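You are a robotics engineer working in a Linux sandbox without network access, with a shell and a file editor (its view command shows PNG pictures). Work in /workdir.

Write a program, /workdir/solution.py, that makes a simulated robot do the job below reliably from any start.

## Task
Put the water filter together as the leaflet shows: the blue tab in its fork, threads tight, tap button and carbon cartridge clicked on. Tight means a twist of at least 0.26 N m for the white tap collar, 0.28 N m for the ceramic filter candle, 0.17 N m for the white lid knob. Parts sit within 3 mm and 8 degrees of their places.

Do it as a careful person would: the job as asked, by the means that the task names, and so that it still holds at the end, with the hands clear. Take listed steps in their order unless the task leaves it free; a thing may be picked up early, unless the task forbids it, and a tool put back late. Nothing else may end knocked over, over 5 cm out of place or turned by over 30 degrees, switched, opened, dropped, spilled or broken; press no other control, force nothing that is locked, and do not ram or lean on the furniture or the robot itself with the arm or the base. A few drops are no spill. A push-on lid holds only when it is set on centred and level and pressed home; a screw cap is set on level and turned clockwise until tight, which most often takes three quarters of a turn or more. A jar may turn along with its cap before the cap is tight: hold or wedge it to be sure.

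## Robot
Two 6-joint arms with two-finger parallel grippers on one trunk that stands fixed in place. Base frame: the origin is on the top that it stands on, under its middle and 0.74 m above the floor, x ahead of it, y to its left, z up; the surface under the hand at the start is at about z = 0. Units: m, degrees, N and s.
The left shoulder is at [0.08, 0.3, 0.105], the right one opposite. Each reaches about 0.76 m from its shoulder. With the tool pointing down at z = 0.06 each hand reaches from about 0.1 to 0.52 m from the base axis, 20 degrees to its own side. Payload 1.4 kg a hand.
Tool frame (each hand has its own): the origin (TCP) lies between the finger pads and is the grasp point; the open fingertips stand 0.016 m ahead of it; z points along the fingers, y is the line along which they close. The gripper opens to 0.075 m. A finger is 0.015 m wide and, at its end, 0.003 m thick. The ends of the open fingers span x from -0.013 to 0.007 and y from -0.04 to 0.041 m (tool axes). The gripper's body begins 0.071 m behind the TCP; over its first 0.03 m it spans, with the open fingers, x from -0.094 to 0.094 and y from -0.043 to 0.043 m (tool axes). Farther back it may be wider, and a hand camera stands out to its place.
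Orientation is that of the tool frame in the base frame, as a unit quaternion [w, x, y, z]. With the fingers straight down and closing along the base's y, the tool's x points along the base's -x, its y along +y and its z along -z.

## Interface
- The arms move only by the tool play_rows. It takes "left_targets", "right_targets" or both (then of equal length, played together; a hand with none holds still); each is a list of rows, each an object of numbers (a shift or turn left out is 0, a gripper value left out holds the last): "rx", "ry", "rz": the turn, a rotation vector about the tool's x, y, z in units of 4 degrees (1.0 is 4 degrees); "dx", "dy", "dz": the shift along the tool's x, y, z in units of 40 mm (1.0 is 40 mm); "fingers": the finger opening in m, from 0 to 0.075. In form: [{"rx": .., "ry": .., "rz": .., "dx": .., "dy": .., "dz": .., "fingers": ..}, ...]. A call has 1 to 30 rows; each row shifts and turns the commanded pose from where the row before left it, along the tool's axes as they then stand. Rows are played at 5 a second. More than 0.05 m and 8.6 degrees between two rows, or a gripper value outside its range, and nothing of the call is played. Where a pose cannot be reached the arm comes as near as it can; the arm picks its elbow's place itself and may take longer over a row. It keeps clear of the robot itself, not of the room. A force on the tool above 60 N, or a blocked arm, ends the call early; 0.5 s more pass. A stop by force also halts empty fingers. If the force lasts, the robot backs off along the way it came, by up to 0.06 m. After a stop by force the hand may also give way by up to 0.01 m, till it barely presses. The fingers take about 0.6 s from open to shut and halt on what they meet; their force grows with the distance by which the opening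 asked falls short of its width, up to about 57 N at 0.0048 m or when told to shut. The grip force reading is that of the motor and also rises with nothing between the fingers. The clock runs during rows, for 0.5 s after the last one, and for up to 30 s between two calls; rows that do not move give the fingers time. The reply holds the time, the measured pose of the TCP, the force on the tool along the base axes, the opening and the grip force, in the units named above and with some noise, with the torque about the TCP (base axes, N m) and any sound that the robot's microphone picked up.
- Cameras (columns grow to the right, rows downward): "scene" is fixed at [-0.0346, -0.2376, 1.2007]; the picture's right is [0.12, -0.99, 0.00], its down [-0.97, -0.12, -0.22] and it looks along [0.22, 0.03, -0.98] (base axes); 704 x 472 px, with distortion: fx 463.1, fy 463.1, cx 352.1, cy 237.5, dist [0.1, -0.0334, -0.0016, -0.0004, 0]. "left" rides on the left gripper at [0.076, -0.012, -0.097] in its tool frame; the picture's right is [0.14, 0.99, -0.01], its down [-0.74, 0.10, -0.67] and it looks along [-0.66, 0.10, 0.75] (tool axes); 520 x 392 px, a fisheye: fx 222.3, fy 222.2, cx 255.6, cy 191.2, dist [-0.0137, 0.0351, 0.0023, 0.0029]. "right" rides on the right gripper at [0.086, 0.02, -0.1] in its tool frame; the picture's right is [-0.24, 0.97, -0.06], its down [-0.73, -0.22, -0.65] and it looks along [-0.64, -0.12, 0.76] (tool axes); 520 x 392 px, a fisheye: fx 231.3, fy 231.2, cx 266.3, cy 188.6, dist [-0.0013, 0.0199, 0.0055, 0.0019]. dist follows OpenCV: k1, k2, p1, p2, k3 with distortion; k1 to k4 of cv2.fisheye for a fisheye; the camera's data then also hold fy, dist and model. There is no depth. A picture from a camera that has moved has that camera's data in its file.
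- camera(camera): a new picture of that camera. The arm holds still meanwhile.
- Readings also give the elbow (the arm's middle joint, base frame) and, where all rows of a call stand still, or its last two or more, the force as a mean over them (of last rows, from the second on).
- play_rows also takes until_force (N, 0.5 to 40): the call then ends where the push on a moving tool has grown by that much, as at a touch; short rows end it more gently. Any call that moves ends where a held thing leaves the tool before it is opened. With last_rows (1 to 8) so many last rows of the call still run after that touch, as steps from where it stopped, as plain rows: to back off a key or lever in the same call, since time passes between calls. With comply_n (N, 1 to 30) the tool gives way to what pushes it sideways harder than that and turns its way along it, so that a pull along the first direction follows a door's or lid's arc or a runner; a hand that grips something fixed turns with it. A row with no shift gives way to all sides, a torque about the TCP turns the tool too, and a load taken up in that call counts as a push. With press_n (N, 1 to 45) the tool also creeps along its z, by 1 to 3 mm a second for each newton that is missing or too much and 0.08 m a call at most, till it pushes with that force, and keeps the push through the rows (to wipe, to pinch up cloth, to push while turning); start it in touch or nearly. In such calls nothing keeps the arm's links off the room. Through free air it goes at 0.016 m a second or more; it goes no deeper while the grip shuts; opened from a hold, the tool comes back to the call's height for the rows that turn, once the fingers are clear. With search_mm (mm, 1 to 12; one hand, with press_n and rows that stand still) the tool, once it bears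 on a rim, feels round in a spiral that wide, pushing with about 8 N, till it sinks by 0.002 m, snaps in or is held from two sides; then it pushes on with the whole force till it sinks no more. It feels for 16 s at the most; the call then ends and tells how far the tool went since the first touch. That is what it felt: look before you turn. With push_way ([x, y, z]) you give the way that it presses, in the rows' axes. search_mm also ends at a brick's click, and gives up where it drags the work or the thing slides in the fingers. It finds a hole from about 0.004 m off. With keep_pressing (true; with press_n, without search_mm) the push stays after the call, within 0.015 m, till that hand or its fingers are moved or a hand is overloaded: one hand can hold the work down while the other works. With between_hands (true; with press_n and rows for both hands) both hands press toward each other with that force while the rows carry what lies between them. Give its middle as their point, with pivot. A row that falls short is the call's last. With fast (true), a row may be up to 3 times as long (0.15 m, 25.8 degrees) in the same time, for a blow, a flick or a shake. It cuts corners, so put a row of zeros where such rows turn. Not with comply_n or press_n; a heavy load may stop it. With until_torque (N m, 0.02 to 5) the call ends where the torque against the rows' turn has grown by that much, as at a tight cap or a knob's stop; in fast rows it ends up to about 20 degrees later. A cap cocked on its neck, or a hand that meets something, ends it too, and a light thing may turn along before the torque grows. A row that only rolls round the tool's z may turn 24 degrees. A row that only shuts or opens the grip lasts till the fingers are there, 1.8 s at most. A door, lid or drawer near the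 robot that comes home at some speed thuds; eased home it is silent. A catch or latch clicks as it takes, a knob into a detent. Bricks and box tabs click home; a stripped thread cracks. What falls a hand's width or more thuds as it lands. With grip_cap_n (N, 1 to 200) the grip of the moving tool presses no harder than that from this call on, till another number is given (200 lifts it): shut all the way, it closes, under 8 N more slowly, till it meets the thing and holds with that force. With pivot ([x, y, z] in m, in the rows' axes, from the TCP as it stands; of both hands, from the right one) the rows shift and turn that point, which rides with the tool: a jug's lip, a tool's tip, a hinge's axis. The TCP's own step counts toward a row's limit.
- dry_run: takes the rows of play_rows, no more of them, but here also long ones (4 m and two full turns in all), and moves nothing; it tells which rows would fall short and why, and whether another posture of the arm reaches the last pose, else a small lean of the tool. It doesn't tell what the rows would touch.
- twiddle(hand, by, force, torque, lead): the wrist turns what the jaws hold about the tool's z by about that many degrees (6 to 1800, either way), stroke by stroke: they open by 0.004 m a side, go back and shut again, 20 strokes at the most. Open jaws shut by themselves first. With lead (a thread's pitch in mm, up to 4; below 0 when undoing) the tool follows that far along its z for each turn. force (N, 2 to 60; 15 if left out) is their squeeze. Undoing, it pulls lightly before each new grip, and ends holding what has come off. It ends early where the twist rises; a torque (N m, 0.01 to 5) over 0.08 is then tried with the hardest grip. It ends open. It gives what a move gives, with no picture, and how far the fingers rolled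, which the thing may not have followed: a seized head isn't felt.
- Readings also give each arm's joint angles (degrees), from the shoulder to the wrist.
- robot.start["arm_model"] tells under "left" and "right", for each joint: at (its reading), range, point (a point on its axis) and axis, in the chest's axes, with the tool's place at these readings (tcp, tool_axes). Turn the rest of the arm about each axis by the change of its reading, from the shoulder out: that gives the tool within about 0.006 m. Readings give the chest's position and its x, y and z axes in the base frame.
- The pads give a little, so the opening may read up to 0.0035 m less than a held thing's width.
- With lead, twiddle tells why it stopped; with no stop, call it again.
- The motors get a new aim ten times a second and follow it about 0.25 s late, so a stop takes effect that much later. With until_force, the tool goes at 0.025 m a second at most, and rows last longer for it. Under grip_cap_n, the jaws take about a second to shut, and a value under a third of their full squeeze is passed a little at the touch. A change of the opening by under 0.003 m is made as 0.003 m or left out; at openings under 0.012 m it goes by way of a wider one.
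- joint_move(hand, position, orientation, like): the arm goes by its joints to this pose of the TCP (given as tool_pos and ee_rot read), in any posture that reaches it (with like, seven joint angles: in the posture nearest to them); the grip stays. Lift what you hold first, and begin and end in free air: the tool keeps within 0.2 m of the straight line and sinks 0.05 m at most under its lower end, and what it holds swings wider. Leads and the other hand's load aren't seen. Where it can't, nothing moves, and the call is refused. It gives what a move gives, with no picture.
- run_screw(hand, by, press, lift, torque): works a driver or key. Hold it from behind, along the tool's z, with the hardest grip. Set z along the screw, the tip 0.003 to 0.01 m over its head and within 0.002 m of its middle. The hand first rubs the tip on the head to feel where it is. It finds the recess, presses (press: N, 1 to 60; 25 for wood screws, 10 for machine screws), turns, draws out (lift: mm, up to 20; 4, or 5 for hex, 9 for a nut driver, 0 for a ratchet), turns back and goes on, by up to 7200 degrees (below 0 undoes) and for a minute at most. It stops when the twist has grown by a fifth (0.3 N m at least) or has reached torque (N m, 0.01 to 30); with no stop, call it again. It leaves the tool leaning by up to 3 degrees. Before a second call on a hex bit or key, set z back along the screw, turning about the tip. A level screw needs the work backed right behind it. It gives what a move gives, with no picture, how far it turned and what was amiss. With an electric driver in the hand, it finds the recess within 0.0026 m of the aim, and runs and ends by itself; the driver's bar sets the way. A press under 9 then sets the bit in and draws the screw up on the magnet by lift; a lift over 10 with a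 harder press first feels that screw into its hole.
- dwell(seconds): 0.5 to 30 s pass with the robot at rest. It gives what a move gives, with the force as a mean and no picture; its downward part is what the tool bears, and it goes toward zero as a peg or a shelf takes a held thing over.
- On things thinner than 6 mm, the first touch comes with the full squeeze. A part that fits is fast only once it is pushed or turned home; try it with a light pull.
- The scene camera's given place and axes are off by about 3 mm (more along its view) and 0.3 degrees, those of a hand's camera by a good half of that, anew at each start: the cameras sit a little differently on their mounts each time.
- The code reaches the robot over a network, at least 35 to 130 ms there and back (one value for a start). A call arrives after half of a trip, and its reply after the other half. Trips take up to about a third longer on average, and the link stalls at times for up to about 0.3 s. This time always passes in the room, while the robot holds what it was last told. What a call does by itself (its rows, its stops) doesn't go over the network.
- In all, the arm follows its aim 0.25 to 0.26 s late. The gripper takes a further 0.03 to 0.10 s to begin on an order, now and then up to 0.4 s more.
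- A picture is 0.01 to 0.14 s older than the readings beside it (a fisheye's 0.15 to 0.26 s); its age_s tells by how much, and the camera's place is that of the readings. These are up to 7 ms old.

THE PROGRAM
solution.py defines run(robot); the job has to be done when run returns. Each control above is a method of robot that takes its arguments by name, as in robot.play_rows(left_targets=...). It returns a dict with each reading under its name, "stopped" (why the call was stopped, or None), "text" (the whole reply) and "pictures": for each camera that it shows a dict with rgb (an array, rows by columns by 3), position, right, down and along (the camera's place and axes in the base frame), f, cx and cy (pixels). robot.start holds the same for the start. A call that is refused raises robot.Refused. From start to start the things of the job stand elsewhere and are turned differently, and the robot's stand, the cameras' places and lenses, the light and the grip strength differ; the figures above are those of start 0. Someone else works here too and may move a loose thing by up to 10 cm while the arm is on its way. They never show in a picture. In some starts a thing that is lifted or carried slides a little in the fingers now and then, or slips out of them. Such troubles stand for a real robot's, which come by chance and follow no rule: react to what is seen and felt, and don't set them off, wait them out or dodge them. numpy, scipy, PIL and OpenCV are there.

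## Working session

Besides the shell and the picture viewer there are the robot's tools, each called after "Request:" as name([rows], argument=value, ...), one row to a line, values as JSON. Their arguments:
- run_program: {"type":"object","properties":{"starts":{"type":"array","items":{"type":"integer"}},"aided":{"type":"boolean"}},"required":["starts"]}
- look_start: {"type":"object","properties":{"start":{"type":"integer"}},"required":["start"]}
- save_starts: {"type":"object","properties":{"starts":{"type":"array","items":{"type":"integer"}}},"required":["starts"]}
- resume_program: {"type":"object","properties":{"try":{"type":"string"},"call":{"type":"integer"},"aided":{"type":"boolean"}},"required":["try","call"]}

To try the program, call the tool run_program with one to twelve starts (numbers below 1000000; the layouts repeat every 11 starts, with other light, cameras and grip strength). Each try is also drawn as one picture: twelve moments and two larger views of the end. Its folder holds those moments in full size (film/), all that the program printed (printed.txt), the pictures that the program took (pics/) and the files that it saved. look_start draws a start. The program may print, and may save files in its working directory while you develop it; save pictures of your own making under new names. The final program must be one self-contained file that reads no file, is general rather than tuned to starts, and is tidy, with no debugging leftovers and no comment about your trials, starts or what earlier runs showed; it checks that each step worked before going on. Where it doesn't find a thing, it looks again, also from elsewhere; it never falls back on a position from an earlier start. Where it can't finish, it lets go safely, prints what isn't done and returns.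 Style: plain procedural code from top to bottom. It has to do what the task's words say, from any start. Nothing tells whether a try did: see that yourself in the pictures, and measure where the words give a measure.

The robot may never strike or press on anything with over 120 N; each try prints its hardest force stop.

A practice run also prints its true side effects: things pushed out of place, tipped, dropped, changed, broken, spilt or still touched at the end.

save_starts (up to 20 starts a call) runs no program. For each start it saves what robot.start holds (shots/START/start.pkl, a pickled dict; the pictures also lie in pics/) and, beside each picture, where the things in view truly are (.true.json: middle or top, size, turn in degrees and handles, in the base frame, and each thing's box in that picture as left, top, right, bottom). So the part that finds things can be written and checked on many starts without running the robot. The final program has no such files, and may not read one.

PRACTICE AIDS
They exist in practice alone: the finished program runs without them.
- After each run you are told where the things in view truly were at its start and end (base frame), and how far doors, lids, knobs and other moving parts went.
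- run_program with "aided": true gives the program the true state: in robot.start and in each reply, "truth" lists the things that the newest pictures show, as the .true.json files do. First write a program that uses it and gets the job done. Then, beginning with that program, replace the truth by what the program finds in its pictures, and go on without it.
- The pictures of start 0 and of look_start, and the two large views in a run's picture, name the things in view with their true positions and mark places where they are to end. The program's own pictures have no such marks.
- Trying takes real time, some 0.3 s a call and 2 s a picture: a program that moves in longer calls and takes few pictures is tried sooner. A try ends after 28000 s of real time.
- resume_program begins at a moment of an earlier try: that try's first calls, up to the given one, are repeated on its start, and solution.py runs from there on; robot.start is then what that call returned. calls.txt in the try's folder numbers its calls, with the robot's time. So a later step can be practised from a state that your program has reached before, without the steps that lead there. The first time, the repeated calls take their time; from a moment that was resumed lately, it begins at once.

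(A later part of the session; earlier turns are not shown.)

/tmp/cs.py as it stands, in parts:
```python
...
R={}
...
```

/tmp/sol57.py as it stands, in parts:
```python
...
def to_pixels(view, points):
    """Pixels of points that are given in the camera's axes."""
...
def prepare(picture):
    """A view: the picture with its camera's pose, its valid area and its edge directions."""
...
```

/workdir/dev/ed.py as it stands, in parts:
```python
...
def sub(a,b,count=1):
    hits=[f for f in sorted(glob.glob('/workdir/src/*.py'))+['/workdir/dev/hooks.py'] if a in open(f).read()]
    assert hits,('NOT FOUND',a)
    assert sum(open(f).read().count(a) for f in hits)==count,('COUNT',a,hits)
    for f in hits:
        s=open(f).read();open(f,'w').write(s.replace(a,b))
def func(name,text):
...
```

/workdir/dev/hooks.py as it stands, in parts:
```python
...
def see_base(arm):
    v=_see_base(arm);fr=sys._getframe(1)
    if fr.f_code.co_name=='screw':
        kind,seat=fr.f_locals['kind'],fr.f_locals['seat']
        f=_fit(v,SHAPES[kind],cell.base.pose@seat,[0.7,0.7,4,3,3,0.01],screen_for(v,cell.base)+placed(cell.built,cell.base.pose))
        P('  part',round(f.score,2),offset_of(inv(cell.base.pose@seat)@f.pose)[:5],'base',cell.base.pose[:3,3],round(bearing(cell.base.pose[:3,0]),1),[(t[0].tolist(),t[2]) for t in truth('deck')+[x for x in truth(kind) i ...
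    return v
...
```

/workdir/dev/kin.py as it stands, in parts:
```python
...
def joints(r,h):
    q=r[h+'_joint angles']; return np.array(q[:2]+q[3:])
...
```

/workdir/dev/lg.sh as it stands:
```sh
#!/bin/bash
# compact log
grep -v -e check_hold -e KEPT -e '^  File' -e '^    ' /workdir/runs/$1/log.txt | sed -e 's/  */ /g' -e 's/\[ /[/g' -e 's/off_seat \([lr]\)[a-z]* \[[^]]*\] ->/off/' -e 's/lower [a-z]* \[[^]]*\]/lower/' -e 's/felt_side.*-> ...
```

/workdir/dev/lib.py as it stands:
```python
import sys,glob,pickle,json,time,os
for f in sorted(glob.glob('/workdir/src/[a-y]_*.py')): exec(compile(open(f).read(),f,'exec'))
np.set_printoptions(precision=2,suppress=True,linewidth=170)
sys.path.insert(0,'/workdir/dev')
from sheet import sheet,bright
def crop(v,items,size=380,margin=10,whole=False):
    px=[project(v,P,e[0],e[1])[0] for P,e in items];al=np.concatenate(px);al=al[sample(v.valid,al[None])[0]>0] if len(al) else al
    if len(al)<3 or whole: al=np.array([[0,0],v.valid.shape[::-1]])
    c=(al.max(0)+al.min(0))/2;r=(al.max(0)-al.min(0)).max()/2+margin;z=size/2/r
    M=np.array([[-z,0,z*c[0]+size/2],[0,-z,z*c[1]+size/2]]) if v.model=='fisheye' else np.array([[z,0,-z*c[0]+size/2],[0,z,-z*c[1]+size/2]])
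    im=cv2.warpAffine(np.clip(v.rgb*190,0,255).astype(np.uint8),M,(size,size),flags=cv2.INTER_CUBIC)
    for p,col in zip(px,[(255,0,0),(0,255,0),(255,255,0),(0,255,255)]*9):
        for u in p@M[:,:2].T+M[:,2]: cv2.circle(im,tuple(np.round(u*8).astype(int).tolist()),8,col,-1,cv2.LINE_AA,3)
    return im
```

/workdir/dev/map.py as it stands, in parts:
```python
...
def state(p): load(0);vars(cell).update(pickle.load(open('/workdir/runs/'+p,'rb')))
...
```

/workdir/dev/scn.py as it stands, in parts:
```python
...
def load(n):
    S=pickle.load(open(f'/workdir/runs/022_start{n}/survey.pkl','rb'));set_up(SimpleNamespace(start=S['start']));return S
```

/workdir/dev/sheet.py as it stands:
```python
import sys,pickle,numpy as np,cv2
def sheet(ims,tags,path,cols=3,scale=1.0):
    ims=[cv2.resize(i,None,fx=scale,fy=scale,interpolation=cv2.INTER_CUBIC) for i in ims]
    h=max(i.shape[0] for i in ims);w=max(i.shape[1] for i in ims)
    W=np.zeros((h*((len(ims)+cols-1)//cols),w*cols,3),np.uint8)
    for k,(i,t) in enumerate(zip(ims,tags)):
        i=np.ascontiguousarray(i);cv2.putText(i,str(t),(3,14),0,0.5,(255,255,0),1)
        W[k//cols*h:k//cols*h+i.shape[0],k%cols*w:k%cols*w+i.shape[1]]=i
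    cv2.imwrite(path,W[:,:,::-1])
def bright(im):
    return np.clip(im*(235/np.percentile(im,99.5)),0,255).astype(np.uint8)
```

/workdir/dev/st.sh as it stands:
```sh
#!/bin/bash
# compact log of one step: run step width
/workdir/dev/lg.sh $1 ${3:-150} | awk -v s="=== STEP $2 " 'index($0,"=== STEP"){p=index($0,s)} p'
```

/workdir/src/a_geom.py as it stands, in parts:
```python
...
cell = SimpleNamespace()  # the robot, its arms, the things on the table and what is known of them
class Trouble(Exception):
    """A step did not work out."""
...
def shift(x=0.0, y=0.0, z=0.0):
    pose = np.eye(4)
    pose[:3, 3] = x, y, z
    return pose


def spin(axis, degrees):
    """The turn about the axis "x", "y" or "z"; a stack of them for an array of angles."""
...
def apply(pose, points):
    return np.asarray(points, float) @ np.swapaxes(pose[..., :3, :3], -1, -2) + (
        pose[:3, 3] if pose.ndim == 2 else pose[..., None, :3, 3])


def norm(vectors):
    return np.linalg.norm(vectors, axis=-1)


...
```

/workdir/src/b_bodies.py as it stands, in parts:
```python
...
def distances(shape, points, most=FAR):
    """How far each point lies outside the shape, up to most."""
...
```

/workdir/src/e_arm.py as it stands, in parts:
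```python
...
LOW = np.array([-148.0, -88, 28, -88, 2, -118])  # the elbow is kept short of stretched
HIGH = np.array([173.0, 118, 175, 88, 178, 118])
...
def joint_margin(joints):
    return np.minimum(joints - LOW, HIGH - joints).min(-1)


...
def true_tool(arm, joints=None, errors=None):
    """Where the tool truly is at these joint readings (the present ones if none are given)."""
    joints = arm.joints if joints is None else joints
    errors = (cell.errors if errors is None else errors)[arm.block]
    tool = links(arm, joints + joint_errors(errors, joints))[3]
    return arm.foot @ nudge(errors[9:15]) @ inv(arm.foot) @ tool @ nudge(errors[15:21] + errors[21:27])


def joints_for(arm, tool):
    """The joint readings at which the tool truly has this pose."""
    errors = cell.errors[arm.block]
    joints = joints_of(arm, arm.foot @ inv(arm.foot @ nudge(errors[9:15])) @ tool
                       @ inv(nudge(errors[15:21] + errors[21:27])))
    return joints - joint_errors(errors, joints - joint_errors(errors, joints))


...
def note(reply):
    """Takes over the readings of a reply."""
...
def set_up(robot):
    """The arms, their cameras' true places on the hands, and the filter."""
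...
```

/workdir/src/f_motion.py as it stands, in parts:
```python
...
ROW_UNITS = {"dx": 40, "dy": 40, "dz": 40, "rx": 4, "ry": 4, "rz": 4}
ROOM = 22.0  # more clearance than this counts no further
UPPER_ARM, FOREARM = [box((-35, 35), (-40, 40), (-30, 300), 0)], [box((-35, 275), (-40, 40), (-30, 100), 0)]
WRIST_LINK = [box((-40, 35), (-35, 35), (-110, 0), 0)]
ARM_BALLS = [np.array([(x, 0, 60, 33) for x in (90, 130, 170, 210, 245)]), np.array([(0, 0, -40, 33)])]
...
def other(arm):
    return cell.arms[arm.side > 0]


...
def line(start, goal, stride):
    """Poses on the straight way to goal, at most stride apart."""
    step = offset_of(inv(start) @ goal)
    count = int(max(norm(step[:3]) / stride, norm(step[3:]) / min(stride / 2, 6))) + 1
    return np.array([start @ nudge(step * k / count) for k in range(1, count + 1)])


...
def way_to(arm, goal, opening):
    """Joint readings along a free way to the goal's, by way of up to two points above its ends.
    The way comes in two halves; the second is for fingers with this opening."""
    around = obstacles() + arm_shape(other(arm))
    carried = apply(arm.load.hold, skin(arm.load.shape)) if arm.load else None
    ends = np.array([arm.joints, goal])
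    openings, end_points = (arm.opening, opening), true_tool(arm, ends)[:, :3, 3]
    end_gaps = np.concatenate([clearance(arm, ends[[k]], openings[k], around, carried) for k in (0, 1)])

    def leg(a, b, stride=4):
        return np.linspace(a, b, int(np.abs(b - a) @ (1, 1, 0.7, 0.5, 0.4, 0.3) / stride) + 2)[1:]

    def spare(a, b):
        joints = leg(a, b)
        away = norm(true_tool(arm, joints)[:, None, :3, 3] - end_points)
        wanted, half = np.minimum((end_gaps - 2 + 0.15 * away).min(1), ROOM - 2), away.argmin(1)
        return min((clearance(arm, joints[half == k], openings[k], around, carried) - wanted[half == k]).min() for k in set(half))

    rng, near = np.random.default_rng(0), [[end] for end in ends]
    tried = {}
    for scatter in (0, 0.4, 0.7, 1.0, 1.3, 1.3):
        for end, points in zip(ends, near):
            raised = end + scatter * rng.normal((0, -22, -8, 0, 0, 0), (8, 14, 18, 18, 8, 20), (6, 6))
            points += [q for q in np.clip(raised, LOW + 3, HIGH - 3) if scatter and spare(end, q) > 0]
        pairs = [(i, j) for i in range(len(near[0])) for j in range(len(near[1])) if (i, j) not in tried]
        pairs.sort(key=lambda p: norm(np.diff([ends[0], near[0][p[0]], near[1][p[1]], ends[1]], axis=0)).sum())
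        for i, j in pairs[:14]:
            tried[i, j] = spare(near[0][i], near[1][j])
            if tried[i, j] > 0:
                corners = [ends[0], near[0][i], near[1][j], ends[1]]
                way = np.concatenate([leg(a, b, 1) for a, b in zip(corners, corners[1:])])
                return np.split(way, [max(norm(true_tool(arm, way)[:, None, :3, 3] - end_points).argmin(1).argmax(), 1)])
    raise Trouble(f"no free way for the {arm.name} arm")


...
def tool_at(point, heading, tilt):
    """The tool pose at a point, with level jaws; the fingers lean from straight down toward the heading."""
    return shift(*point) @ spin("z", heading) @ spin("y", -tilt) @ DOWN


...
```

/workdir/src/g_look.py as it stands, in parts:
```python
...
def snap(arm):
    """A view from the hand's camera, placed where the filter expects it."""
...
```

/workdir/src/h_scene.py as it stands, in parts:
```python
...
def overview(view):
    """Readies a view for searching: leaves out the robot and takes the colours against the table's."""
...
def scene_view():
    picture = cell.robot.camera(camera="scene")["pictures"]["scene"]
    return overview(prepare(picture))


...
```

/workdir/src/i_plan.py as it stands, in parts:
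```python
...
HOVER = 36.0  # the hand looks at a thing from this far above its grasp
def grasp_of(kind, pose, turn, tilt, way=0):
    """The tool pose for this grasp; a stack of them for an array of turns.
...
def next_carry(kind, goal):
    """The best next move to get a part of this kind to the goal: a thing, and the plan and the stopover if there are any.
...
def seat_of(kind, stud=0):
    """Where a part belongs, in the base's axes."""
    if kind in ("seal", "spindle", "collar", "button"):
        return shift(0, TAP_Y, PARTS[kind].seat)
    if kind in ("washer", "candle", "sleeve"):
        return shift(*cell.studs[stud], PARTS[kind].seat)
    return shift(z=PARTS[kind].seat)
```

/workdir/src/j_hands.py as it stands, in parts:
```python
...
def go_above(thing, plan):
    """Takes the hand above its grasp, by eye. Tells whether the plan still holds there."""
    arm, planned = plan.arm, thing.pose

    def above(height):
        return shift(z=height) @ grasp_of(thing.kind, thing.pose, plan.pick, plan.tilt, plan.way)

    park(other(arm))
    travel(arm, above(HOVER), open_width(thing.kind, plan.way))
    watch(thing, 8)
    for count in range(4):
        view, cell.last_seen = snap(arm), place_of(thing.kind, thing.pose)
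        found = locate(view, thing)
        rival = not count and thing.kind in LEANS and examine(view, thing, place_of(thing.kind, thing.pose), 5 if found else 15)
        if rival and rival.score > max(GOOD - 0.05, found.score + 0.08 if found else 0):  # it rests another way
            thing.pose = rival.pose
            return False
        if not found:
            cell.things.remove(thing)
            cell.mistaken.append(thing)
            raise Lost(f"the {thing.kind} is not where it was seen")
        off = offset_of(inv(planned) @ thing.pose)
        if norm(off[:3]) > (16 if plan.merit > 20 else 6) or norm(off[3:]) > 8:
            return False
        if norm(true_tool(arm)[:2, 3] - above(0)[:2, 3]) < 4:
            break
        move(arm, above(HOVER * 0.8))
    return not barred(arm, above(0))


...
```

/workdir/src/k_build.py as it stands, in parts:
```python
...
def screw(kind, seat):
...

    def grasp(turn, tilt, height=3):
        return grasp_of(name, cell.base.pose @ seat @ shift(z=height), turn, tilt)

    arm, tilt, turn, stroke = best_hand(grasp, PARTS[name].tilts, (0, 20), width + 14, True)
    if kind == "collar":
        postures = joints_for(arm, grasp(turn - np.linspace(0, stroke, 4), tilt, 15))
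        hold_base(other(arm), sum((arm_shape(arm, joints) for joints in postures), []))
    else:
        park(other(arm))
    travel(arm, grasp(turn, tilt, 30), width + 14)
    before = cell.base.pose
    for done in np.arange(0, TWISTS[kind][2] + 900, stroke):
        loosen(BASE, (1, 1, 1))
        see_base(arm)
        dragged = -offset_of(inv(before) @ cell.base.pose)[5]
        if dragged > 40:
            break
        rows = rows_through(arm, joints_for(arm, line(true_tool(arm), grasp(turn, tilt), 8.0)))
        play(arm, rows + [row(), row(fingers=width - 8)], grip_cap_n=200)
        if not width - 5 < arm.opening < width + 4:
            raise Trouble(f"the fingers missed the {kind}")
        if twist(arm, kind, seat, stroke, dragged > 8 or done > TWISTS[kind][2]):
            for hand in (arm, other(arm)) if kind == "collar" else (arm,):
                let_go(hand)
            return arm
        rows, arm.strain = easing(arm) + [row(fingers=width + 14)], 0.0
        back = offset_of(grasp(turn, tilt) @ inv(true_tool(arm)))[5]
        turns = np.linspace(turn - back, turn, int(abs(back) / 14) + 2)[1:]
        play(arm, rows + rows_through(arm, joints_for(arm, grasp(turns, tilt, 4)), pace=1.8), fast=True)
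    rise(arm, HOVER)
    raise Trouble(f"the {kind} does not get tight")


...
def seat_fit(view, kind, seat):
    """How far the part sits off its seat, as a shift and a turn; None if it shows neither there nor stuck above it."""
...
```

```bash
cd /workdir; cat dev/hooks.py | cut -c1-220; cat exp/full.py; cat dev/fv.py
```

```text
# ================================================================ DEV HOOKS
import pickle,json,sys,time
np.set_printoptions(precision=1,suppress=True,linewidth=200)
NAMES={'filter base':'base','red tap seal':'seal','tap spindle':'spindle','mineral stone cartridge':'mineral','candle deck':'deck','black rubber washer':'washer','blue mesh sleeve':'sleeve','clear upper tank':'tank','blu
DEV=SimpleNamespace(crops=[],tags=[],n=0,truth=[],fits=[],spent={},calls=0,t0=time.time())
def P(*a):
    print(f"[{DEV.calls}|{cell.reply.get('time_s',0):.0f}]",*[round(x,2) if isinstance(x,(float,np.floating)) else x for x in a])
def dev_crop(v,items,size=300,margin=12):
    px=[project(v,Q,e[0],e[1])[0] for Q,e in items if len(e[0])] or [np.zeros((1,2))];al=np.concatenate(px);al=al[sample(v.valid,al[None])[0]>0]
    if len(al)<3: al=np.array([[0,0],v.valid.shape[::-1]])
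    c=(al.max(0)+al.min(0))/2;r=(al.max(0)-al.min(0)).max()/2+margin;z=size/2/r
    M=np.array([[-z,0,z*c[0]+size/2],[0,-z,z*c[1]+size/2]]) if v.model=='fisheye' else np.array([[z,0,-z*c[0]+size/2],[0,z,-z*c[1]+size/2]])
    im=cv2.warpAffine(np.clip(v.rgb*190,0,255).astype(np.uint8),M,(size,size),flags=cv2.INTER_CUBIC)
    for p in px:
        for u in p@M[:,:2].T+M[:,2]: cv2.circle(im,tuple(np.round(np.clip(u,-999,999)*8).astype(int).tolist()),6,(255,0,0),-1,cv2.LINE_AA,3)
    return im
_fit=fit
def fit(view,shape,pose,spread,screen):
    f=_fit(view,shape,pose,spread,screen)
    if view.model=='fisheye':
        who=sys._getframe(1).f_code.co_name
        im=dev_crop(view,[(f.pose,visible_edges(view,shape,f.pose,screen))])
        cv2.putText(im,f"{len(DEV.crops)} c{DEV.calls} {who[:8]} {f.score:.2f} v{norm(f.values):.1f}",(2,12),0,0.42,(255,255,0),1)
        DEV.crops.append(im)
        DEV.fits.append(dict(call=DEV.calls,pic=DEV.n,cam=view.pose.copy(),shape=shape,pose=pose,spread=spread,screen=screen,found=f,who=sys._getframe(2).f_code.co_name if who=='best_fit' else who,truth=DEV.truth))
    return f
def dev_save():
    for k in range(0,len(DEV.crops),20):
        ims=DEV.crops[k:k+20];W=np.zeros((300*((len(ims)+4)//5),1500,3),np.uint8)
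        for i,im in enumerate(ims): W[i//5*300:i//5*300+300,i%5*300:i%5*300+300]=im
        cv2.imwrite(f'fits{k//20:02d}.jpg',W[:,:,::-1],[cv2.IMWRITE_JPEG_QUALITY,88])
class Spy:
    def __init__(s,r): s.r=r;s.start=r.start;s.Refused=r.Refused;DEV.truth=r.start.get('truth',[])
    def __getattr__(s,k):
        def call(**kw):
            DEV.calls+=1;t=time.time();t1=cell.reply['time_s'] if hasattr(cell,'reply') else 0;out=getattr(s.r,k)(**kw)
            key=k+('+press' if 'press_n' in kw else '')+('+load' if any(a.load for a in cell.arms) and k!='camera' else '');e=DEV.spent.setdefault(key,[0,0,0]);e[0]+=1;e[1]+=time.time()-t;e[2]+=out.get('time_s',t1)-t1
            if out.get('truth'): DEV.truth=out['truth']
            DEV.n+=k=='camera'
            odd=[l for l in out['text'].split('\n') if l.strip() and not l.startswith(('time_s','left_','right_','left joints','right joints','chest ','stops so','every row'))]
            odd+=[f'{q}={out[q]}' for q in out if q not in('stopped','text','truth','pictures') and not q.startswith(('time_s','left','right','chest ','stop','every row'))]
            if k!='camera' and (odd or out['stopped']): P('  >>',(' | '.join(odd) or out['stopped']).replace("; the commanded pose now lies on the row's line, as far along as the tool got",'')[:330])
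            return out
        return call
def truth(kind):
    return [(np.array(t['centre'])*1000,t['tilt'],t['yaw'],t['foot_top_z']) for t in DEV.truth if NAMES.get(t['name'])==kind]
def the(kind): return [t for t in cell.things if t.kind==kind][0]
def keep(name='state.pkl',**more):
    pickle.dump({k:v for k,v in vars(cell).items() if k not in('robot','reply')}|{'dev':dict(calls=DEV.calls,truth=DEV.truth,**more)},open(f'{name}','wb'));P('KEPT',name)
def restore(robot,path):
    vars(cell).update(pickle.load(open('/workdir/runs/'+path,'rb')));[vars(t).setdefault('cover',[]) for t in cell.things+[cell.loose] if t];cell.robot=robot;note(robot.start);DEV.calls=cell.dev['calls'];DEV.truth=DEV.tr
def brief(x):
    if isinstance(x,SimpleNamespace):
        if getattr(x,'pose',0) is None: return x.kind
        if hasattr(x,'merit'): return f'plan({x.arm.name} w{x.way} t{x.tilt:.0f} {x.pick:.0f}>{x.put:.0f} s{x.stroke} m{x.merit:.0f})'
        if hasattr(x,'score'): return f'fit({x.score:.2f} v{norm(x.values):.1f} l{lean(x.pose):.0f})'
        if hasattr(x,'kind'): return f'{x.kind}{x.pose[:3,3].round()}'
        return getattr(x,'name','view')
    if isinstance(x,np.ndarray): return str((x[:3,3] if x.shape==(4,4) else x).round(1)) if x.size<17 else 'arr'
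    if isinstance(x,(float,np.floating)): return f'{x:.1f}'
    if isinstance(x,(tuple,list)): return '('+' '.join(map(brief,x))+')'
    return 'fn' if callable(x) else str(x)[:30]
def trace(name,extra=None):
    f=globals()[name]
    def g(*a,**k):
        out=f(*a,**k);P(name,*[brief(x) for x in a],*[f'{q}={brief(v)}' for q,v in k.items()],'->',brief(out),*([extra(*a)] if extra else []));return out
    globals()[name]=g
def arm_state(arm,*a): return f'F{arm.force} T{np.round(arm.torque,2).tolist()} o{arm.opening:.1f} z{true_tool(arm)[2,3]:.1f}'
def base_truth():
    t=truth('base')
    if not t: return ''
    return f'base est {cell.base.pose[:3,3]} {bearing(cell.base.pose[:3,0]):.1f} size {cell.size:.3f} true {t[0][0]} tilt {t[0][1]} yaw {t[0][2]} {t[0][3]}'
for _n,_e in (('next_carry',None),('look_at',None),('examine',None),('search',lambda k,p:f'{[(brief(t),round(lean(t.pose))) for t in cell.things if t.kind==k]} true {truth(k)}'),('wall_grasp',None),('best_drag',None),('d
              ('check_hold',lambda v:f'slid {offset_of(inv(v.arm.load.grasped)@v.arm.load.hold)}'),
              ('survey',lambda *a:f'missing {[k for k in MARKS if missing(k)]}')): trace(_n,_e)
_run=globals().get('run')
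def run(robot):
    import traceback
    real=sys.stdout;sys.stdout=open('log.txt','w',buffering=1)
    try: experiment(Spy(robot))
    except Exception as e:
        traceback.print_exc(file=sys.stdout);print(repr(e)[:100],file=real)
    finally:
        pickle.dump(DEV.fits,open('fits.pkl','wb'))
        dev_save();print('real',round(time.time()-DEV.t0),'cpu',round(time.process_time()),{k:[round(x) for x in e] for k,e in DEV.spent.items()})
def steps(first,last):
    for i in range(first,last):
        P('=== STEP',i,STEPS[i]);do_step(*STEPS[i]);P(base_truth(),truth(STEPS[i][0]));keep(f's{i+1}.pkl')
_place=place
def place(kind,seat):
    out=_place(kind,seat)
    keep(f'p{len(cell.fitted)}.pkl',arm=out.name)
    return out
trace('off_seat');trace('felt_side')
_see_base=see_base
def see_base(arm):
    v=_see_base(arm);fr=sys._getframe(1)
    if fr.f_code.co_name=='screw':
        kind,seat=fr.f_locals['kind'],fr.f_locals['seat']
        f=_fit(v,SHAPES[kind],cell.base.pose@seat,[0.7,0.7,4,3,3,0.01],screen_for(v,cell.base)+placed(cell.built,cell.base.pose))
        P('  part',round(f.score,2),offset_of(inv(cell.base.pose@seat)@f.pose)[:5],'base',cell.base.pose[:3,3],round(bearing(cell.base.pose[:3,0]),1),[(t[0].tolist(),t[2]) for t in truth('deck')+[x for x in truth(kind) i
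    return v
_bear=bear
def bear(arm,point,force,turns,*a,**k):
    t=true_tool(arm);out=_bear(arm,point,force,turns,*a,**k)
    P('  bear',force,round(turns[-1],1),'moved',apply(true_tool(arm)@inv(t),point)-point,offset_of(true_tool(arm)@inv(t))[3:],arm_state(arm),np.round(arm.strain,0) if force>10 else '')
    return out
import os
START=int(os.getcwd().split('start')[-1]) if 'start' in os.getcwd() else -1
for _k,_s in SHAPES.items():
    for _i,_b in enumerate(_s): _b['id']=(_k,_i)
_peck=peck
def peck(arm,seat):
    _peck(arm,seat)
    P('IN by readings',offset_of(inv(cell.base.pose@seat)@true_tool(arm)@arm.load.hold))
    if DEV.more: off_seat(arm,seat)
DEV.more=True
def experiment(robot):
    import traceback
    begin(robot);failed=[]
    for i,(kind,stud) in enumerate(STEPS):
        if kind in('collar','button') and 'spindle' in failed or kind=='button' and 'collar' in failed or kind=='carbon' and 'mineral' in failed: continue
        try: steps(i,i+1)
        except Exception as e:
            failed.append(kind);P('FAILED',kind,repr(e))
            if not isinstance(e,Trouble): traceback.print_exc(file=sys.stdout)
            if kind in WIDE or len(failed)>3: break
            if any(a.load for a in cell.arms): recover(kind)
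            else:
                for a in cell.arms: set_fingers(a,60);rise(a,50)
            cell.loose=None;show_on_filter()
    P('END failed',failed)
    for arm in cell.arms: park(arm)
ATTEMPTS=3;DEV.more=False
# contact sheet of fit overlays by call range: run c0 c1 [run c0 c1 ...]
import sys,pickle,cv2,numpy as np
from types import SimpleNamespace
ims=[];a=sys.argv[1:]
for r,c0,c1 in zip(a[::3],a[1::3],a[2::3]):
    F=pickle.load(open(f'/workdir/runs/{r}/fits.pkl','rb'))
    for i,f in enumerate(F):
        if int(c0)<=f['call']<=int(c1):
            W=cv2.imread(f'/workdir/runs/{r}/fits{i//20:02d}.jpg');k=i%20;ims.append(W[k//5*300:k//5*300+300,k%5*300:k%5*300+300])
ims=ims[:25];n=min(len(ims),5)
W=np.zeros((300*((len(ims)+4)//5),300*n,3),np.uint8)
for i,im in enumerate(ims): W[i//5*300:i//5*300+300,i%5*300:i%5*300+300]=im
cv2.imwrite('/tmp/v.jpg',W)
```

```bash
cd /workdir; ls runs/064_start20 | head -50 | tr '\n' ' '; ls runs/064_start20/pics | tail -75 | head -30 | tr '\n' ' '; python3 dev/fv.py 064_start20 638 640 064_start20 652 654; cat dev/pv.py; grep -n "cell.fitted\|deck\|washer" runs/064_start20/log.txt | head -0
```

```text
calls.txt film film.png fits.pkl fits00.jpg fits01.jpg fits02.jpg fits03.jpg fits04.jpg fits05.jpg fits06.jpg fits07.jpg fits08.jpg fits09.jpg fits10.jpg fits11.jpg fits12.jpg fits13.jpg fits14.jpg fits15.jpg fits16.jpg fits17.jpg fits18.jpg fits19.jpg fits20.jpg fits21.jpg fits22.jpg fits23.jpg fits24.jpg fits25.jpg fits26.jpg fits27.jpg fits28.jpg fits29.jpg fits30.jpg fits31.jpg fits32.jpg fits33.jpg fits34.jpg fits35.jpg fits36.jpg fits37.jpg fits38.jpg fits39.jpg fits40.jpg fits41.jpg fits42.jpg fits43.jpg fits44.jpg fits45.jpg 659_left.png 661_left.json 661_left.png 663_left.json 663_left.png 669_scene.json 669_scene.png 672_right.json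 672_right.png 681_right.json 681_right.png 683_right.json 683_right.png 693_left.json 693_left.png 701_scene.json 701_scene.png 704_left.json 704_left.png 706_left.json 706_left.png 708_left.json 708_left.png 716_left.json 716_left.png 729_scene.json 729_scene.png 734_scene.json 734_scene.png 737_scene.json # raw crops round the tap (or a base-frame point) for calls: run c0 c1 [x y z r]
exec(open('/workdir/dev/sp.py').read().split("if __name__=='__main__':\n    A=")[0])
r,c0,c1=sys.argv[1],int(sys.argv[2]),int(sys.argv[3]);pt=[float(x) for x in sys.argv[4:]] or [0,TAP_Y,85,45]
F=pickle.load(open(f'/workdir/runs/{r}/fits.pkl','rb'));PP=[p for p in pics(r) if '/000_' not in p];I=[];done=set()
for f in F:
    if c0<=f['call']<=c1 and f['who']=='locate' and f['shape'][0]['id'][0] in('base','deck','lid') and f['pic'] not in done:
        done.add(f['pic']);v=prepare(pic(PP[f['pic']-1]));v.pose=f['cam'];im=crop(v,apply(f['found'].pose,pt[:3]),r=pt[3],size=250);cv2.putText(im,str(f['call']),(2,14),0,0.5,(255,255,0),1);I.append(im)
I=I[:24];I+=[I[0]*0]*(-len(I)%6)
cv2.imwrite('/tmp/v.jpg',np.vstack([np.hstack(I[k:k+6]) for k in range(0,len(I),6)])[:,:,::-1])
```

View /tmp/v.jpg

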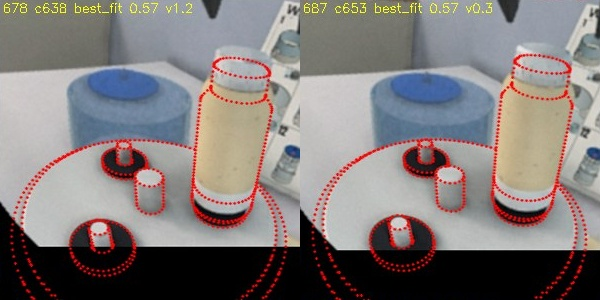

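```bash
cd /workdir; for r in runs/06[0-4]_start*; do [ -f $r/log.txt ] && grep -A4 -E 'KEPT p(2|1[0128]).pkl' $r/log.txt | grep -E 'KEPT| part ' | sed -e 's/  */ /g' | awk -v r=$r '/KEPT/{k=$3;n=0} / part /{if(!n++) print r,k,$3,$4,$5,$6,$7,$8}' ; done | cut -c6-70 | paste - - ; dev/st.sh 064_start21 18 170 | head -30
```

```text
063_start1 p2.pkl 0.72 [ 0.5 0. 5.3 0.	063_start8 p2.pkl 0.69 [ 0.3 -0.3 6.7 0.6
064_start16 p2.pkl 0.59 [-0.1 -0.4 6.2 0.3 -0.2]	064_start16 p10.pkl 0.73 [ 0.5 -0.1 7.5 -0.
064_start16 p11.pkl 0.77 [-0.5 0. 7.9 -0. 0.3]	064_start16 p12.pkl 0.7 [ 0.4 -0. 7.5 0.1
064_start16 p18.pkl 0.51 [-0.1 -0.4 3.2 0.2 0.1]	064_start18 p10.pkl 0.7 [ 0.1 -0.1 9.4 0.2
064_start20 p10.pkl 0.76 [-0.3 -0.1 9.9 0.1 0.	064_start21 p10.pkl 0.69 [ 0.4 -0.1 7.5 0.6
[1207|2276] === STEP 18 ('knob', 0)
[1207|2276] next_carry knob [379. 297.1 251.6] -> (knob[73. 428. -3.] plan(left w0 t-20 90>-10 sFalse m28) [140. 0. -2.5])
[1209|2285] examine view knob[74. 427. -3.] [73.7 426.7 -2.5] 5 -> fit(0.78 v0.0 l0)
[1210|2285] barred left [73.7 426.8 25.7] -> False
[1210|2285] go_above knob[74. 427. -3.] plan(left w0 t-20 90>-10 sFalse m28) -> True
[1213|2294] grip left knob 0 -> None F[-0.1 -0.1 -0.1] T[-0.02, 0.02, 0.0] o30.4 z25.6
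knob: no free way for the left arm
[1220|2307] survey (base knob) -> (view) missing []
knob: no free way for the left arm
[1226|2318] survey (base knob) -> (view) missing []
knob: no free way for the left arm
[1226|2318] FAILED knob Trouble('the knob could not be fitted')
[1230|2325] >> heard: thud, thud | stopped in row 3 (left hand): the held thing left the tool; the commanded pose is now the measured one | heard=thud, thud
Traceback (most recent call last):
<run_path>.Trouble: the knob could not be fitted

During handling of the above exception, another exception occurred:

Traceback (most recent call last):
<run_path>.Lost: the knob slipped out of the fingers
real 4057 cpu 299 {'play_rows': [391, 1035, 1054], 'camera': [286, 206, 0], 'dry_run': [26, 18, 0], 'play_rows+press': [145, 1053, 305], 'play_rows+load': [230, 714, 611]
```

```bash
cd /workdir; cat dev/map.py | cut -c1-250; cat > /tmp/t1.py <<'E'
exec(open('/workdir/dev/map.py').read().split("if __name__")[0])
import time
state('064_start21/s18.pkl')
k=[t for t in cell.things if t.kind=='knob'][0]
th,plan,pose=next_carry('knob',cell.base.pose@seat_of('knob'))
arm=plan.arm;print(plan.arm.name,plan.tilt,plan.pick,plan.put,pose[:3,3],cell.base.pose[:3,3])
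g=grasp_of('knob',k.pose,plan.pick,plan.tilt,plan.way)
o=other(arm);o.joints=joints_for(o,o.foot @ spin("z", 55 * o.side) @ tool_at((290, 0, 260), 0, 40))
arm.joints=joints_for(arm,shift(z=36)@g);arm.opening=30;k.hold=inv(g)@k.pose@spin('z',plan.pick);arm.load=k
goal=shift(z=25)@pose@spin('z',plan.put)@inv(k.hold)
print(arm.joints.round(),joints_for(arm,goal).round())
t=time.time()
try: w=way_to(arm,joints_for(arm,goal),30);print('ok',len(w[0])+len(w[1]))
except Trouble as e: print(e)
print(time.time()-t)
t=time.time()
try: w=way_to(arm,joints_for(arm,arm.foot @ spin("z", 105 * arm.side) @ tool_at((270, 0, 250), 0, 40)),30);print('ok')
except Trouble as e: print(e)
E
python3 /tmp/t1.py
```

```text
exec(open('/workdir/dev/diag.py').read().split("\nif __name__")[0])
def state(p): load(0);vars(cell).update(pickle.load(open('/workdir/runs/'+p,'rb')))
def draw():
    im=np.full(MAP.shape[:2]+(3,),255,np.uint8);im[~cell.bare]=(220,220,220)
    im[cell.clutter[0]['map']==0]=(0,160,255);im[cell.clutter[1]['map']==0]=(0,0,200)
    im[distances(STAND,MAP+10*UP)<=0]=(90,90,90)
    for t in cell.things: im[np.min([distances(placed(t.shape,t.pose),MAP+(cell.errors[TABLE]+z)*UP) for z in(3,10,50)],0)<=1]=(255,120,0)
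    im=np.ascontiguousarray(im[::-1,::-1])
    for t in cell.things:
        u=(t.pose[:2,3]-MAP[0,0,:2])/PITCH;cv2.putText(im,t.kind[:4],(im.shape[1]-int(u[1])-12,im.shape[0]-int(u[0])),0,0.4,(0,0,0),1)
    return imTraceback (most recent call last):
  File "/tmp/t1.py", line 1, in <module>
    exec(open('/workdir/dev/map.py').read().split("if __name__")[0])
    ~~~~^^^^^^^^^^^^^^^^^^^^^^^^^^^^^^^^^^^^^^^^^^^^^^^^^^^^^^^^^^^^
  File "<string>", line 1
    exec(open('/workdir/dev/diag.py').read().split("\n
                                                   ^
SyntaxError: unterminated string literal (detected at line 1)
```

```bash
cd /workdir; sed -i '1s/.*/exec(open("\/workdir\/dev\/map.py").read())/' /tmp/t1.py; echo "cv2.imwrite('/tmp/v.jpg',draw())" >> /tmp/t1.py; python3 /tmp/t1.py; head -20 dev/diag.py | cut -c1-200
```

```text
left -20.0 90.0 -10.0 [140.     0.    -2.54] [379.   297.11  -2.54]
[-87.   0. 126.  73.  89.   2.] [60. 26. 96. 70. 74. 48.]
no free way for the left arm
1.6783421039581299
ok
exec(open('/workdir/dev/plan.py').read().split("if __name__")[0])
def at(n,kind):
    setup(n)
    for k,stud in STEPS:
        if k==kind: break
        loose=[t for t in cell.things if t.kind==k]
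        if loose: cell.things.remove(loose[0])
        add_to_filter(k,seat_of(k,stud),np.zeros(6))
def diag(t,tilts,turns,ways=(0,),top=4):
    o=[];pose=t.pose
    groups={'clut0':cell.clutter[:1],'clut1':cell.clutter[1:],'stand':STAND,'table':[],**{x.kind+str(x.number):placed(x.shape,x.pose) for x in cell.things if x is not t}}
    for arm in cell.arms:
      for way in ways:
        for tilt in tilts:
            tools=grasp_of(t.kind,pose,turns,tilt,way);J=np.array([joints_for(arm,shift(z=l)@tools) for l in (0,HOVER)]);m=joint_margin(J).min(0)
            ok=m>-8
            if not ok.any(): continue
            g=np.full(len(m),-99.);g[ok]=clearance(arm,J[:,ok].reshape(-1,6),open_width(t.kind),obstacles(t)).reshape(2,-1).min(0)
            i=np.minimum(m,g).argmax();o.append((min(m[i],g[i]),arm,way,tilt,turns[i],m[i],g[i],J[:,i]))
    for _,arm,way,tilt,turn,m,g,J in sorted(o,key=lambda x:-x[0])[:top]:
```

View /tmp/v.jpg

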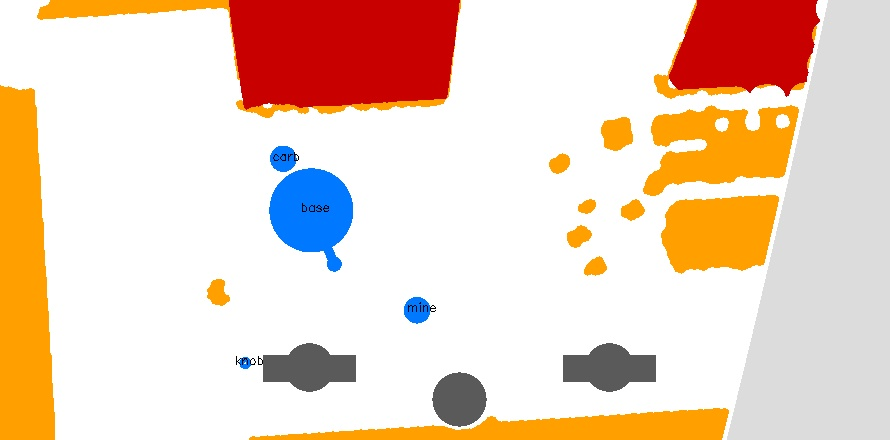

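```bash
cd /workdir; cat > /tmp/e.py <<'E'
exec(open('/workdir/dev/ed.py').read())
sub('''    """Joint readings along a free way to the goal's, by way of up to two points above its ends.
''','''    """Joint readings along a free way to the goal's. Branches grow upward from both ends till two can be joined.
''')
s=open('src/f_motion.py').read();a=s.index("    rng, near = np.random.default_rng(0)");b=s.index('    raise Trouble(f"no free way')
sub(s[a:b],'''    rng, trees, tried = np.random.default_rng(0), [[[end]] for end in ends], set()
    for count in range(16):
        for tree in trees if count else ():
            for step in min(0.1 + 0.3 * count, 1.3) * rng.normal((0, -22, -8, 0, 0, 0), (8, 14, 18, 18, 8, 20), (6, 6)):
                stem = tree[rng.integers(len(tree)) * (count > 3)]
                point = np.clip(stem[-1] + step + (count > 3) * (ALOFT - stem[-1]) * (0, 0.6, 0.4, 0.4, 0.4, 0), LOW + 3, HIGH - 3)
                tree += [stem + [point]] if spare(stem[-1], point) > 0 else []
        joined = {(i, j): a + b[::-1] for i, a in enumerate(trees[0]) for j, b in enumerate(trees[1]) if (i, j) not in tried}
        detours = {pair: norm(np.diff(corners, axis=0)).sum() * rng.uniform(1, 1 + 0.3 * count * (count > 3)) for pair, corners in joined.items()}
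        for i, j in sorted(joined, key=detours.get)[:14]:
            tried.add((i, j))
            if spare(trees[0][i][-1], trees[1][j][-1]) > 0:
                way = np.concatenate([leg(a, b, 1) for a, b in zip(joined[i, j], joined[i, j][1:])] + [[goal]])
                return np.split(way, [max(norm(true_tool(arm, way)[:, None, :3, 3] - end_points).argmin(1).argmax(), 1)])
''')
sub('''ROOM = 22.0  # more clearance than this counts no further
''','''ROOM = 22.0  # more clearance than this counts no further
ALOFT = np.array([0.0, 10, 50, 70, 90, 0])  # joint angles with the hand high above everything
''')
sub('''    def grasp(turn, tilt, height=3):
        return grasp_of(name, cell.base.pose @ seat @ shift(z=height), turn, tilt)
''','''    def grasp(turn, tilt, height=3):
        return grasp_of(name, cell.base.pose @ seat @ shift(z=height), turn, tilt)
''')
sub('''        see_base(arm)
        dragged =''','''        off = seat_fit(see_base(arm), kind, seat)
        height = height if off is None else np.clip(off[2] - 2, 3, 12)
        dragged =''')
sub("    before = cell.base.pose\n    for done","    before, height = cell.base.pose, 5\n    for done")
sub("line(true_tool(arm), grasp(turn, tilt), 8.0)","line(true_tool(arm), grasp(turn, tilt, height), 8.0)")
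sub("grasp(turns, tilt, 4)), pace=1.8)","grasp(turns, tilt, height + 1)), pace=1.8)")
E
python3 /tmp/e.py; cat dev/ed.py | cut -c1-200; python3 /tmp/t1.py
```

```text
import glob
def sub(a,b,count=1):
    hits=[f for f in sorted(glob.glob('/workdir/src/*.py'))+['/workdir/dev/hooks.py'] if a in open(f).read()]
    assert hits,('NOT FOUND',a)
    assert sum(open(f).read().count(a) for f in hits)==count,('COUNT',a,hits)
    for f in hits:
        s=open(f).read();open(f,'w').write(s.replace(a,b))
def func(name,text):
    import re
    for f in sorted(glob.glob('/workdir/src/*.py')):
        s=open(f).read();m=re.search(r'^def '+name+r'\(.*?(?=\n\n\n\S|\n?\Z)',s,re.S|re.M)
        if m:
            new=s[:m.start()]+text.strip('\n')+s[m.end():] if text.strip() else s[:m.start()].rstrip('\n')+s[m.end():]
            open(f,'w').write(new);return
    assert 0,('NO FUNC',name)
left -20.0 90.0 -10.0 [140.     0.    -2.54] [379.   297.11  -2.54]
[-87.   0. 126.  73.  89.   2.] [60. 26. 96. 70. 74. 48.]
ok 367
3.2706410884857178
ok
```

```bash
cd /workdir; cat > /tmp/e.py <<'E'
exec(open('/workdir/dev/ed.py').read())
sub('''        if norm(off[:3]) > (16 if plan.merit > 20 else 6) or norm(off[3:]) > 8:
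''','''        margin = joint_margin(joints_for(arm, np.array([above(0), above(HOVER)]))).min()
        if norm(off[:3]) > (16 if plan.merit > 20 else 6) or norm(off[3:]) > 8 or margin < 0:
''')
E
python3 /tmp/e.py; cat dev/scn.py | cut -c1-260 | head -40; cat > /tmp/t2.py <<'E'
import pickle,sys,cv2,numpy as np
D=pickle.load(open(f'/workdir/runs/067_start{sys.argv[1]}/tour.pkl','rb'))
I=[cv2.resize(s['pic']['rgb'],(390,294),interpolation=cv2.INTER_AREA) for s in D['shots']]
I=I[1:]+I[:1]+[I[0]*0]*3
cv2.imwrite('/tmp/v.jpg',np.vstack([np.hstack(I[k:k+4]) for k in range(0,20,4)])[:,:,::-1])
E
python3 /tmp/t2.py 18
```

```text
exec(open('/workdir/dev/lib.py').read())
NAMES={'filter base':'base','red tap seal':'seal','tap spindle':'spindle','mineral stone cartridge':'mineral','candle deck':'deck','black rubber washer':'washer','blue mesh sleeve':'sleeve','clear upper tank':'tank','blue filter lid':'lid','white tap collar':'
def truths(T):
    b=[t for t in T if t['name']=='filter base'][0];s=b['size'][1]/0.226;z0=b['foot_top_z'][0]*1000
    return s,[(NAMES[t['name']],shift(t['centre'][0]*1000,t['centre'][1]*1000,z0)@spin('z',t['yaw'])@grow(s)@{'base':shift(-8,26),'deck':shift(-12,0)}.get(NAMES[t['name']],np.eye(4))) for t in T if t['name'] in NAMES]
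def load(n):
    S=pickle.load(open(f'/workdir/runs/022_start{n}/survey.pkl','rb'));set_up(SimpleNamespace(start=S['start']));return S
```

View /tmp/v.jpg

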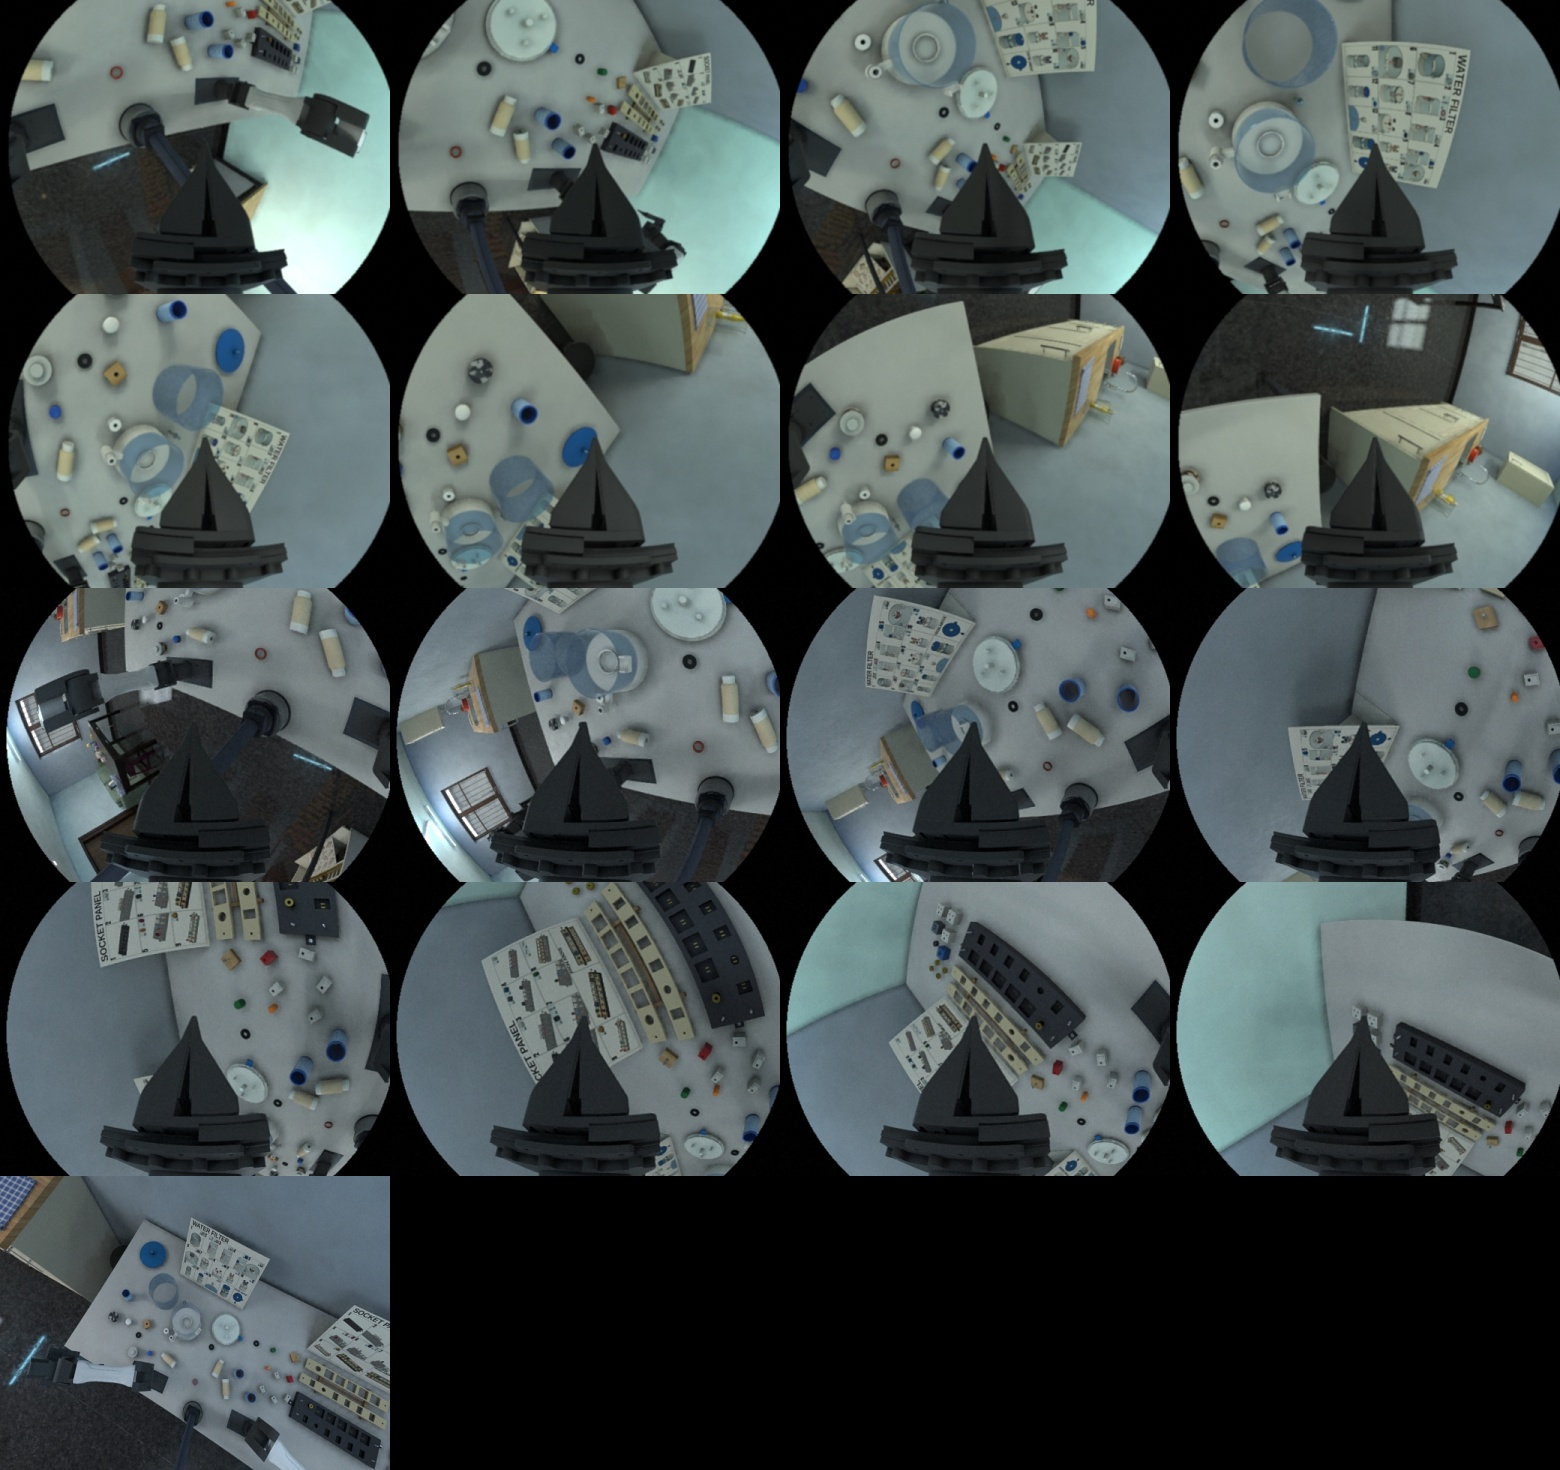

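```bash
cd /workdir; mkdir -p old/v11 && cp src/*.py old/v11/; cat dev/lib.py | cut -c1-200; cat > dev/tour.py <<'E'
# offline harness for the tour data
exec(open('/workdir/dev/det.py').read().split("\nif __name__")[0])
import time
np.set_printoptions(precision=2,suppress=True,linewidth=200)
TOURS=[45,28,53,35,18,46,54,38,36,30,44,59]
def tour_views(n,keep=range(8)):
    D=pickle.load(open(f'/workdir/runs/067_start{n}/tour.pkl','rb'));R=SimpleNamespace(start=D['start']);set_up(R)
    views=[overview(prepare(D['start']['pictures']['scene']))]
    for i,s in enumerate(D['shots']):
        if i and (i-1)%8 not in keep: continue
        note(s['reply']);R.camera=lambda camera:{'pictures':{camera:s['pic']}}
        views.append(scene_view() if s['name']=='scene' else overview(snap(cell.arms[s['name']=='right'])))
    return views
def sheet(I,w=390,h=294,n=4):
    I=[cv2.resize(i,(w,h),interpolation=cv2.INTER_AREA) for i in I];I+=[I[0]*0]*(-len(I)%n)
    cv2.imwrite('/tmp/v.jpg',np.vstack([np.hstack(I[k:k+n]) for k in range(0,len(I),n)])[:,:,::-1])
E
cat > /tmp/e.py <<'E'
exec(open('/workdir/dev/ed.py').read())
func('silhouette','''
def silhouette(view, shape, margin=2):
    """The pixels that the shape covers."""
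    mask = np.zeros_like(view.valid)
    for body in shape:
        points = apply(inv(view.pose) @ body["pose"], body["points"])
        points = np.linspace(points[:, None], points, 7).reshape(-1, 3) if "planes" in body else points
        points = points[points[:, 2] > 0.2 * norm(points)]
        if len(points) > 2 and distances([body], view.pose[:3, 3]) > 0:
            cv2.fillConvexPoly(mask, cv2.convexHull(to_pixels(view, points).clip(-999, 1999).astype(np.int32)), 1)
    return ndimage.binary_dilation(mask, iterations=margin)
''')
E
python3 /tmp/e.py; cat > /tmp/t3.py <<'E'
exec(open('/workdir/dev/tour.py').read())
t=time.time();V=tour_views(int(sys.argv[1]));print(time.time()-t)
print([v.pose[:3,3].round().tolist() for v in V])
def im(v):
    a=np.clip(v.rgb*170,0,255).astype(np.uint8);a[v.valid==0]//=3;a[v.valid==0,0]+=90;return a
sheet([im(v) for v in V[2:]],325,245)
E
python3 /tmp/t3.py 28
```

```text
import sys,glob,pickle,json,time,os
for f in sorted(glob.glob('/workdir/src/[a-y]_*.py')): exec(compile(open(f).read(),f,'exec'))
np.set_printoptions(precision=2,suppress=True,linewidth=170)
sys.path.insert(0,'/workdir/dev')
from sheet import sheet,bright
def crop(v,items,size=380,margin=10,whole=False):
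    px=[project(v,P,e[0],e[1])[0] for P,e in items];al=np.concatenate(px);al=al[sample(v.valid,al[None])[0]>0] if len(al) else al
    if len(al)<3 or whole: al=np.array([[0,0],v.valid.shape[::-1]])
    c=(al.max(0)+al.min(0))/2;r=(al.max(0)-al.min(0)).max()/2+margin;z=size/2/r
    M=np.array([[-z,0,z*c[0]+size/2],[0,-z,z*c[1]+size/2]]) if v.model=='fisheye' else np.array([[z,0,-z*c[0]+size/2],[0,z,-z*c[1]+size/2]])
    im=cv2.warpAffine(np.clip(v.rgb*190,0,255).astype(np.uint8),M,(size,size),flags=cv2.INTER_CUBIC)
    for p,col in zip(px,[(255,0,0),(0,255,0),(255,255,0),(0,255,255)]*9):
        for u in p@M[:,:2].T+M[:,2]: cv2.circle(im,tuple(np.round(u*8).astype(int).tolist()),8,col,-1,cv2.LINE_AA,3)
    return im
2.923828601837158
[[-122.0, -498.0, 864.0], [-122.0, -498.0, 864.0], [174.0, 142.0, 395.0], [323.0, 81.0, 397.0], [257.0, 291.0, 399.0], [394.0, 375.0, 396.0], [188.0, 448.0, 396.0], [211.0, 614.0, 392.0], [18.0, 488.0, 400.0], [-88.0, 610.0, 395.0], [164.0, -145.0, 393.0], [313.0, -79.0, 394.0], [247.0, -285.0, 396.0], [390.0, -364.0, 392.0], [184.0, -438.0, 397.0], [215.0, -600.0, 389.0], [27.0, -485.0, 396.0], [-78.0, -607.0, 393.0]]
```

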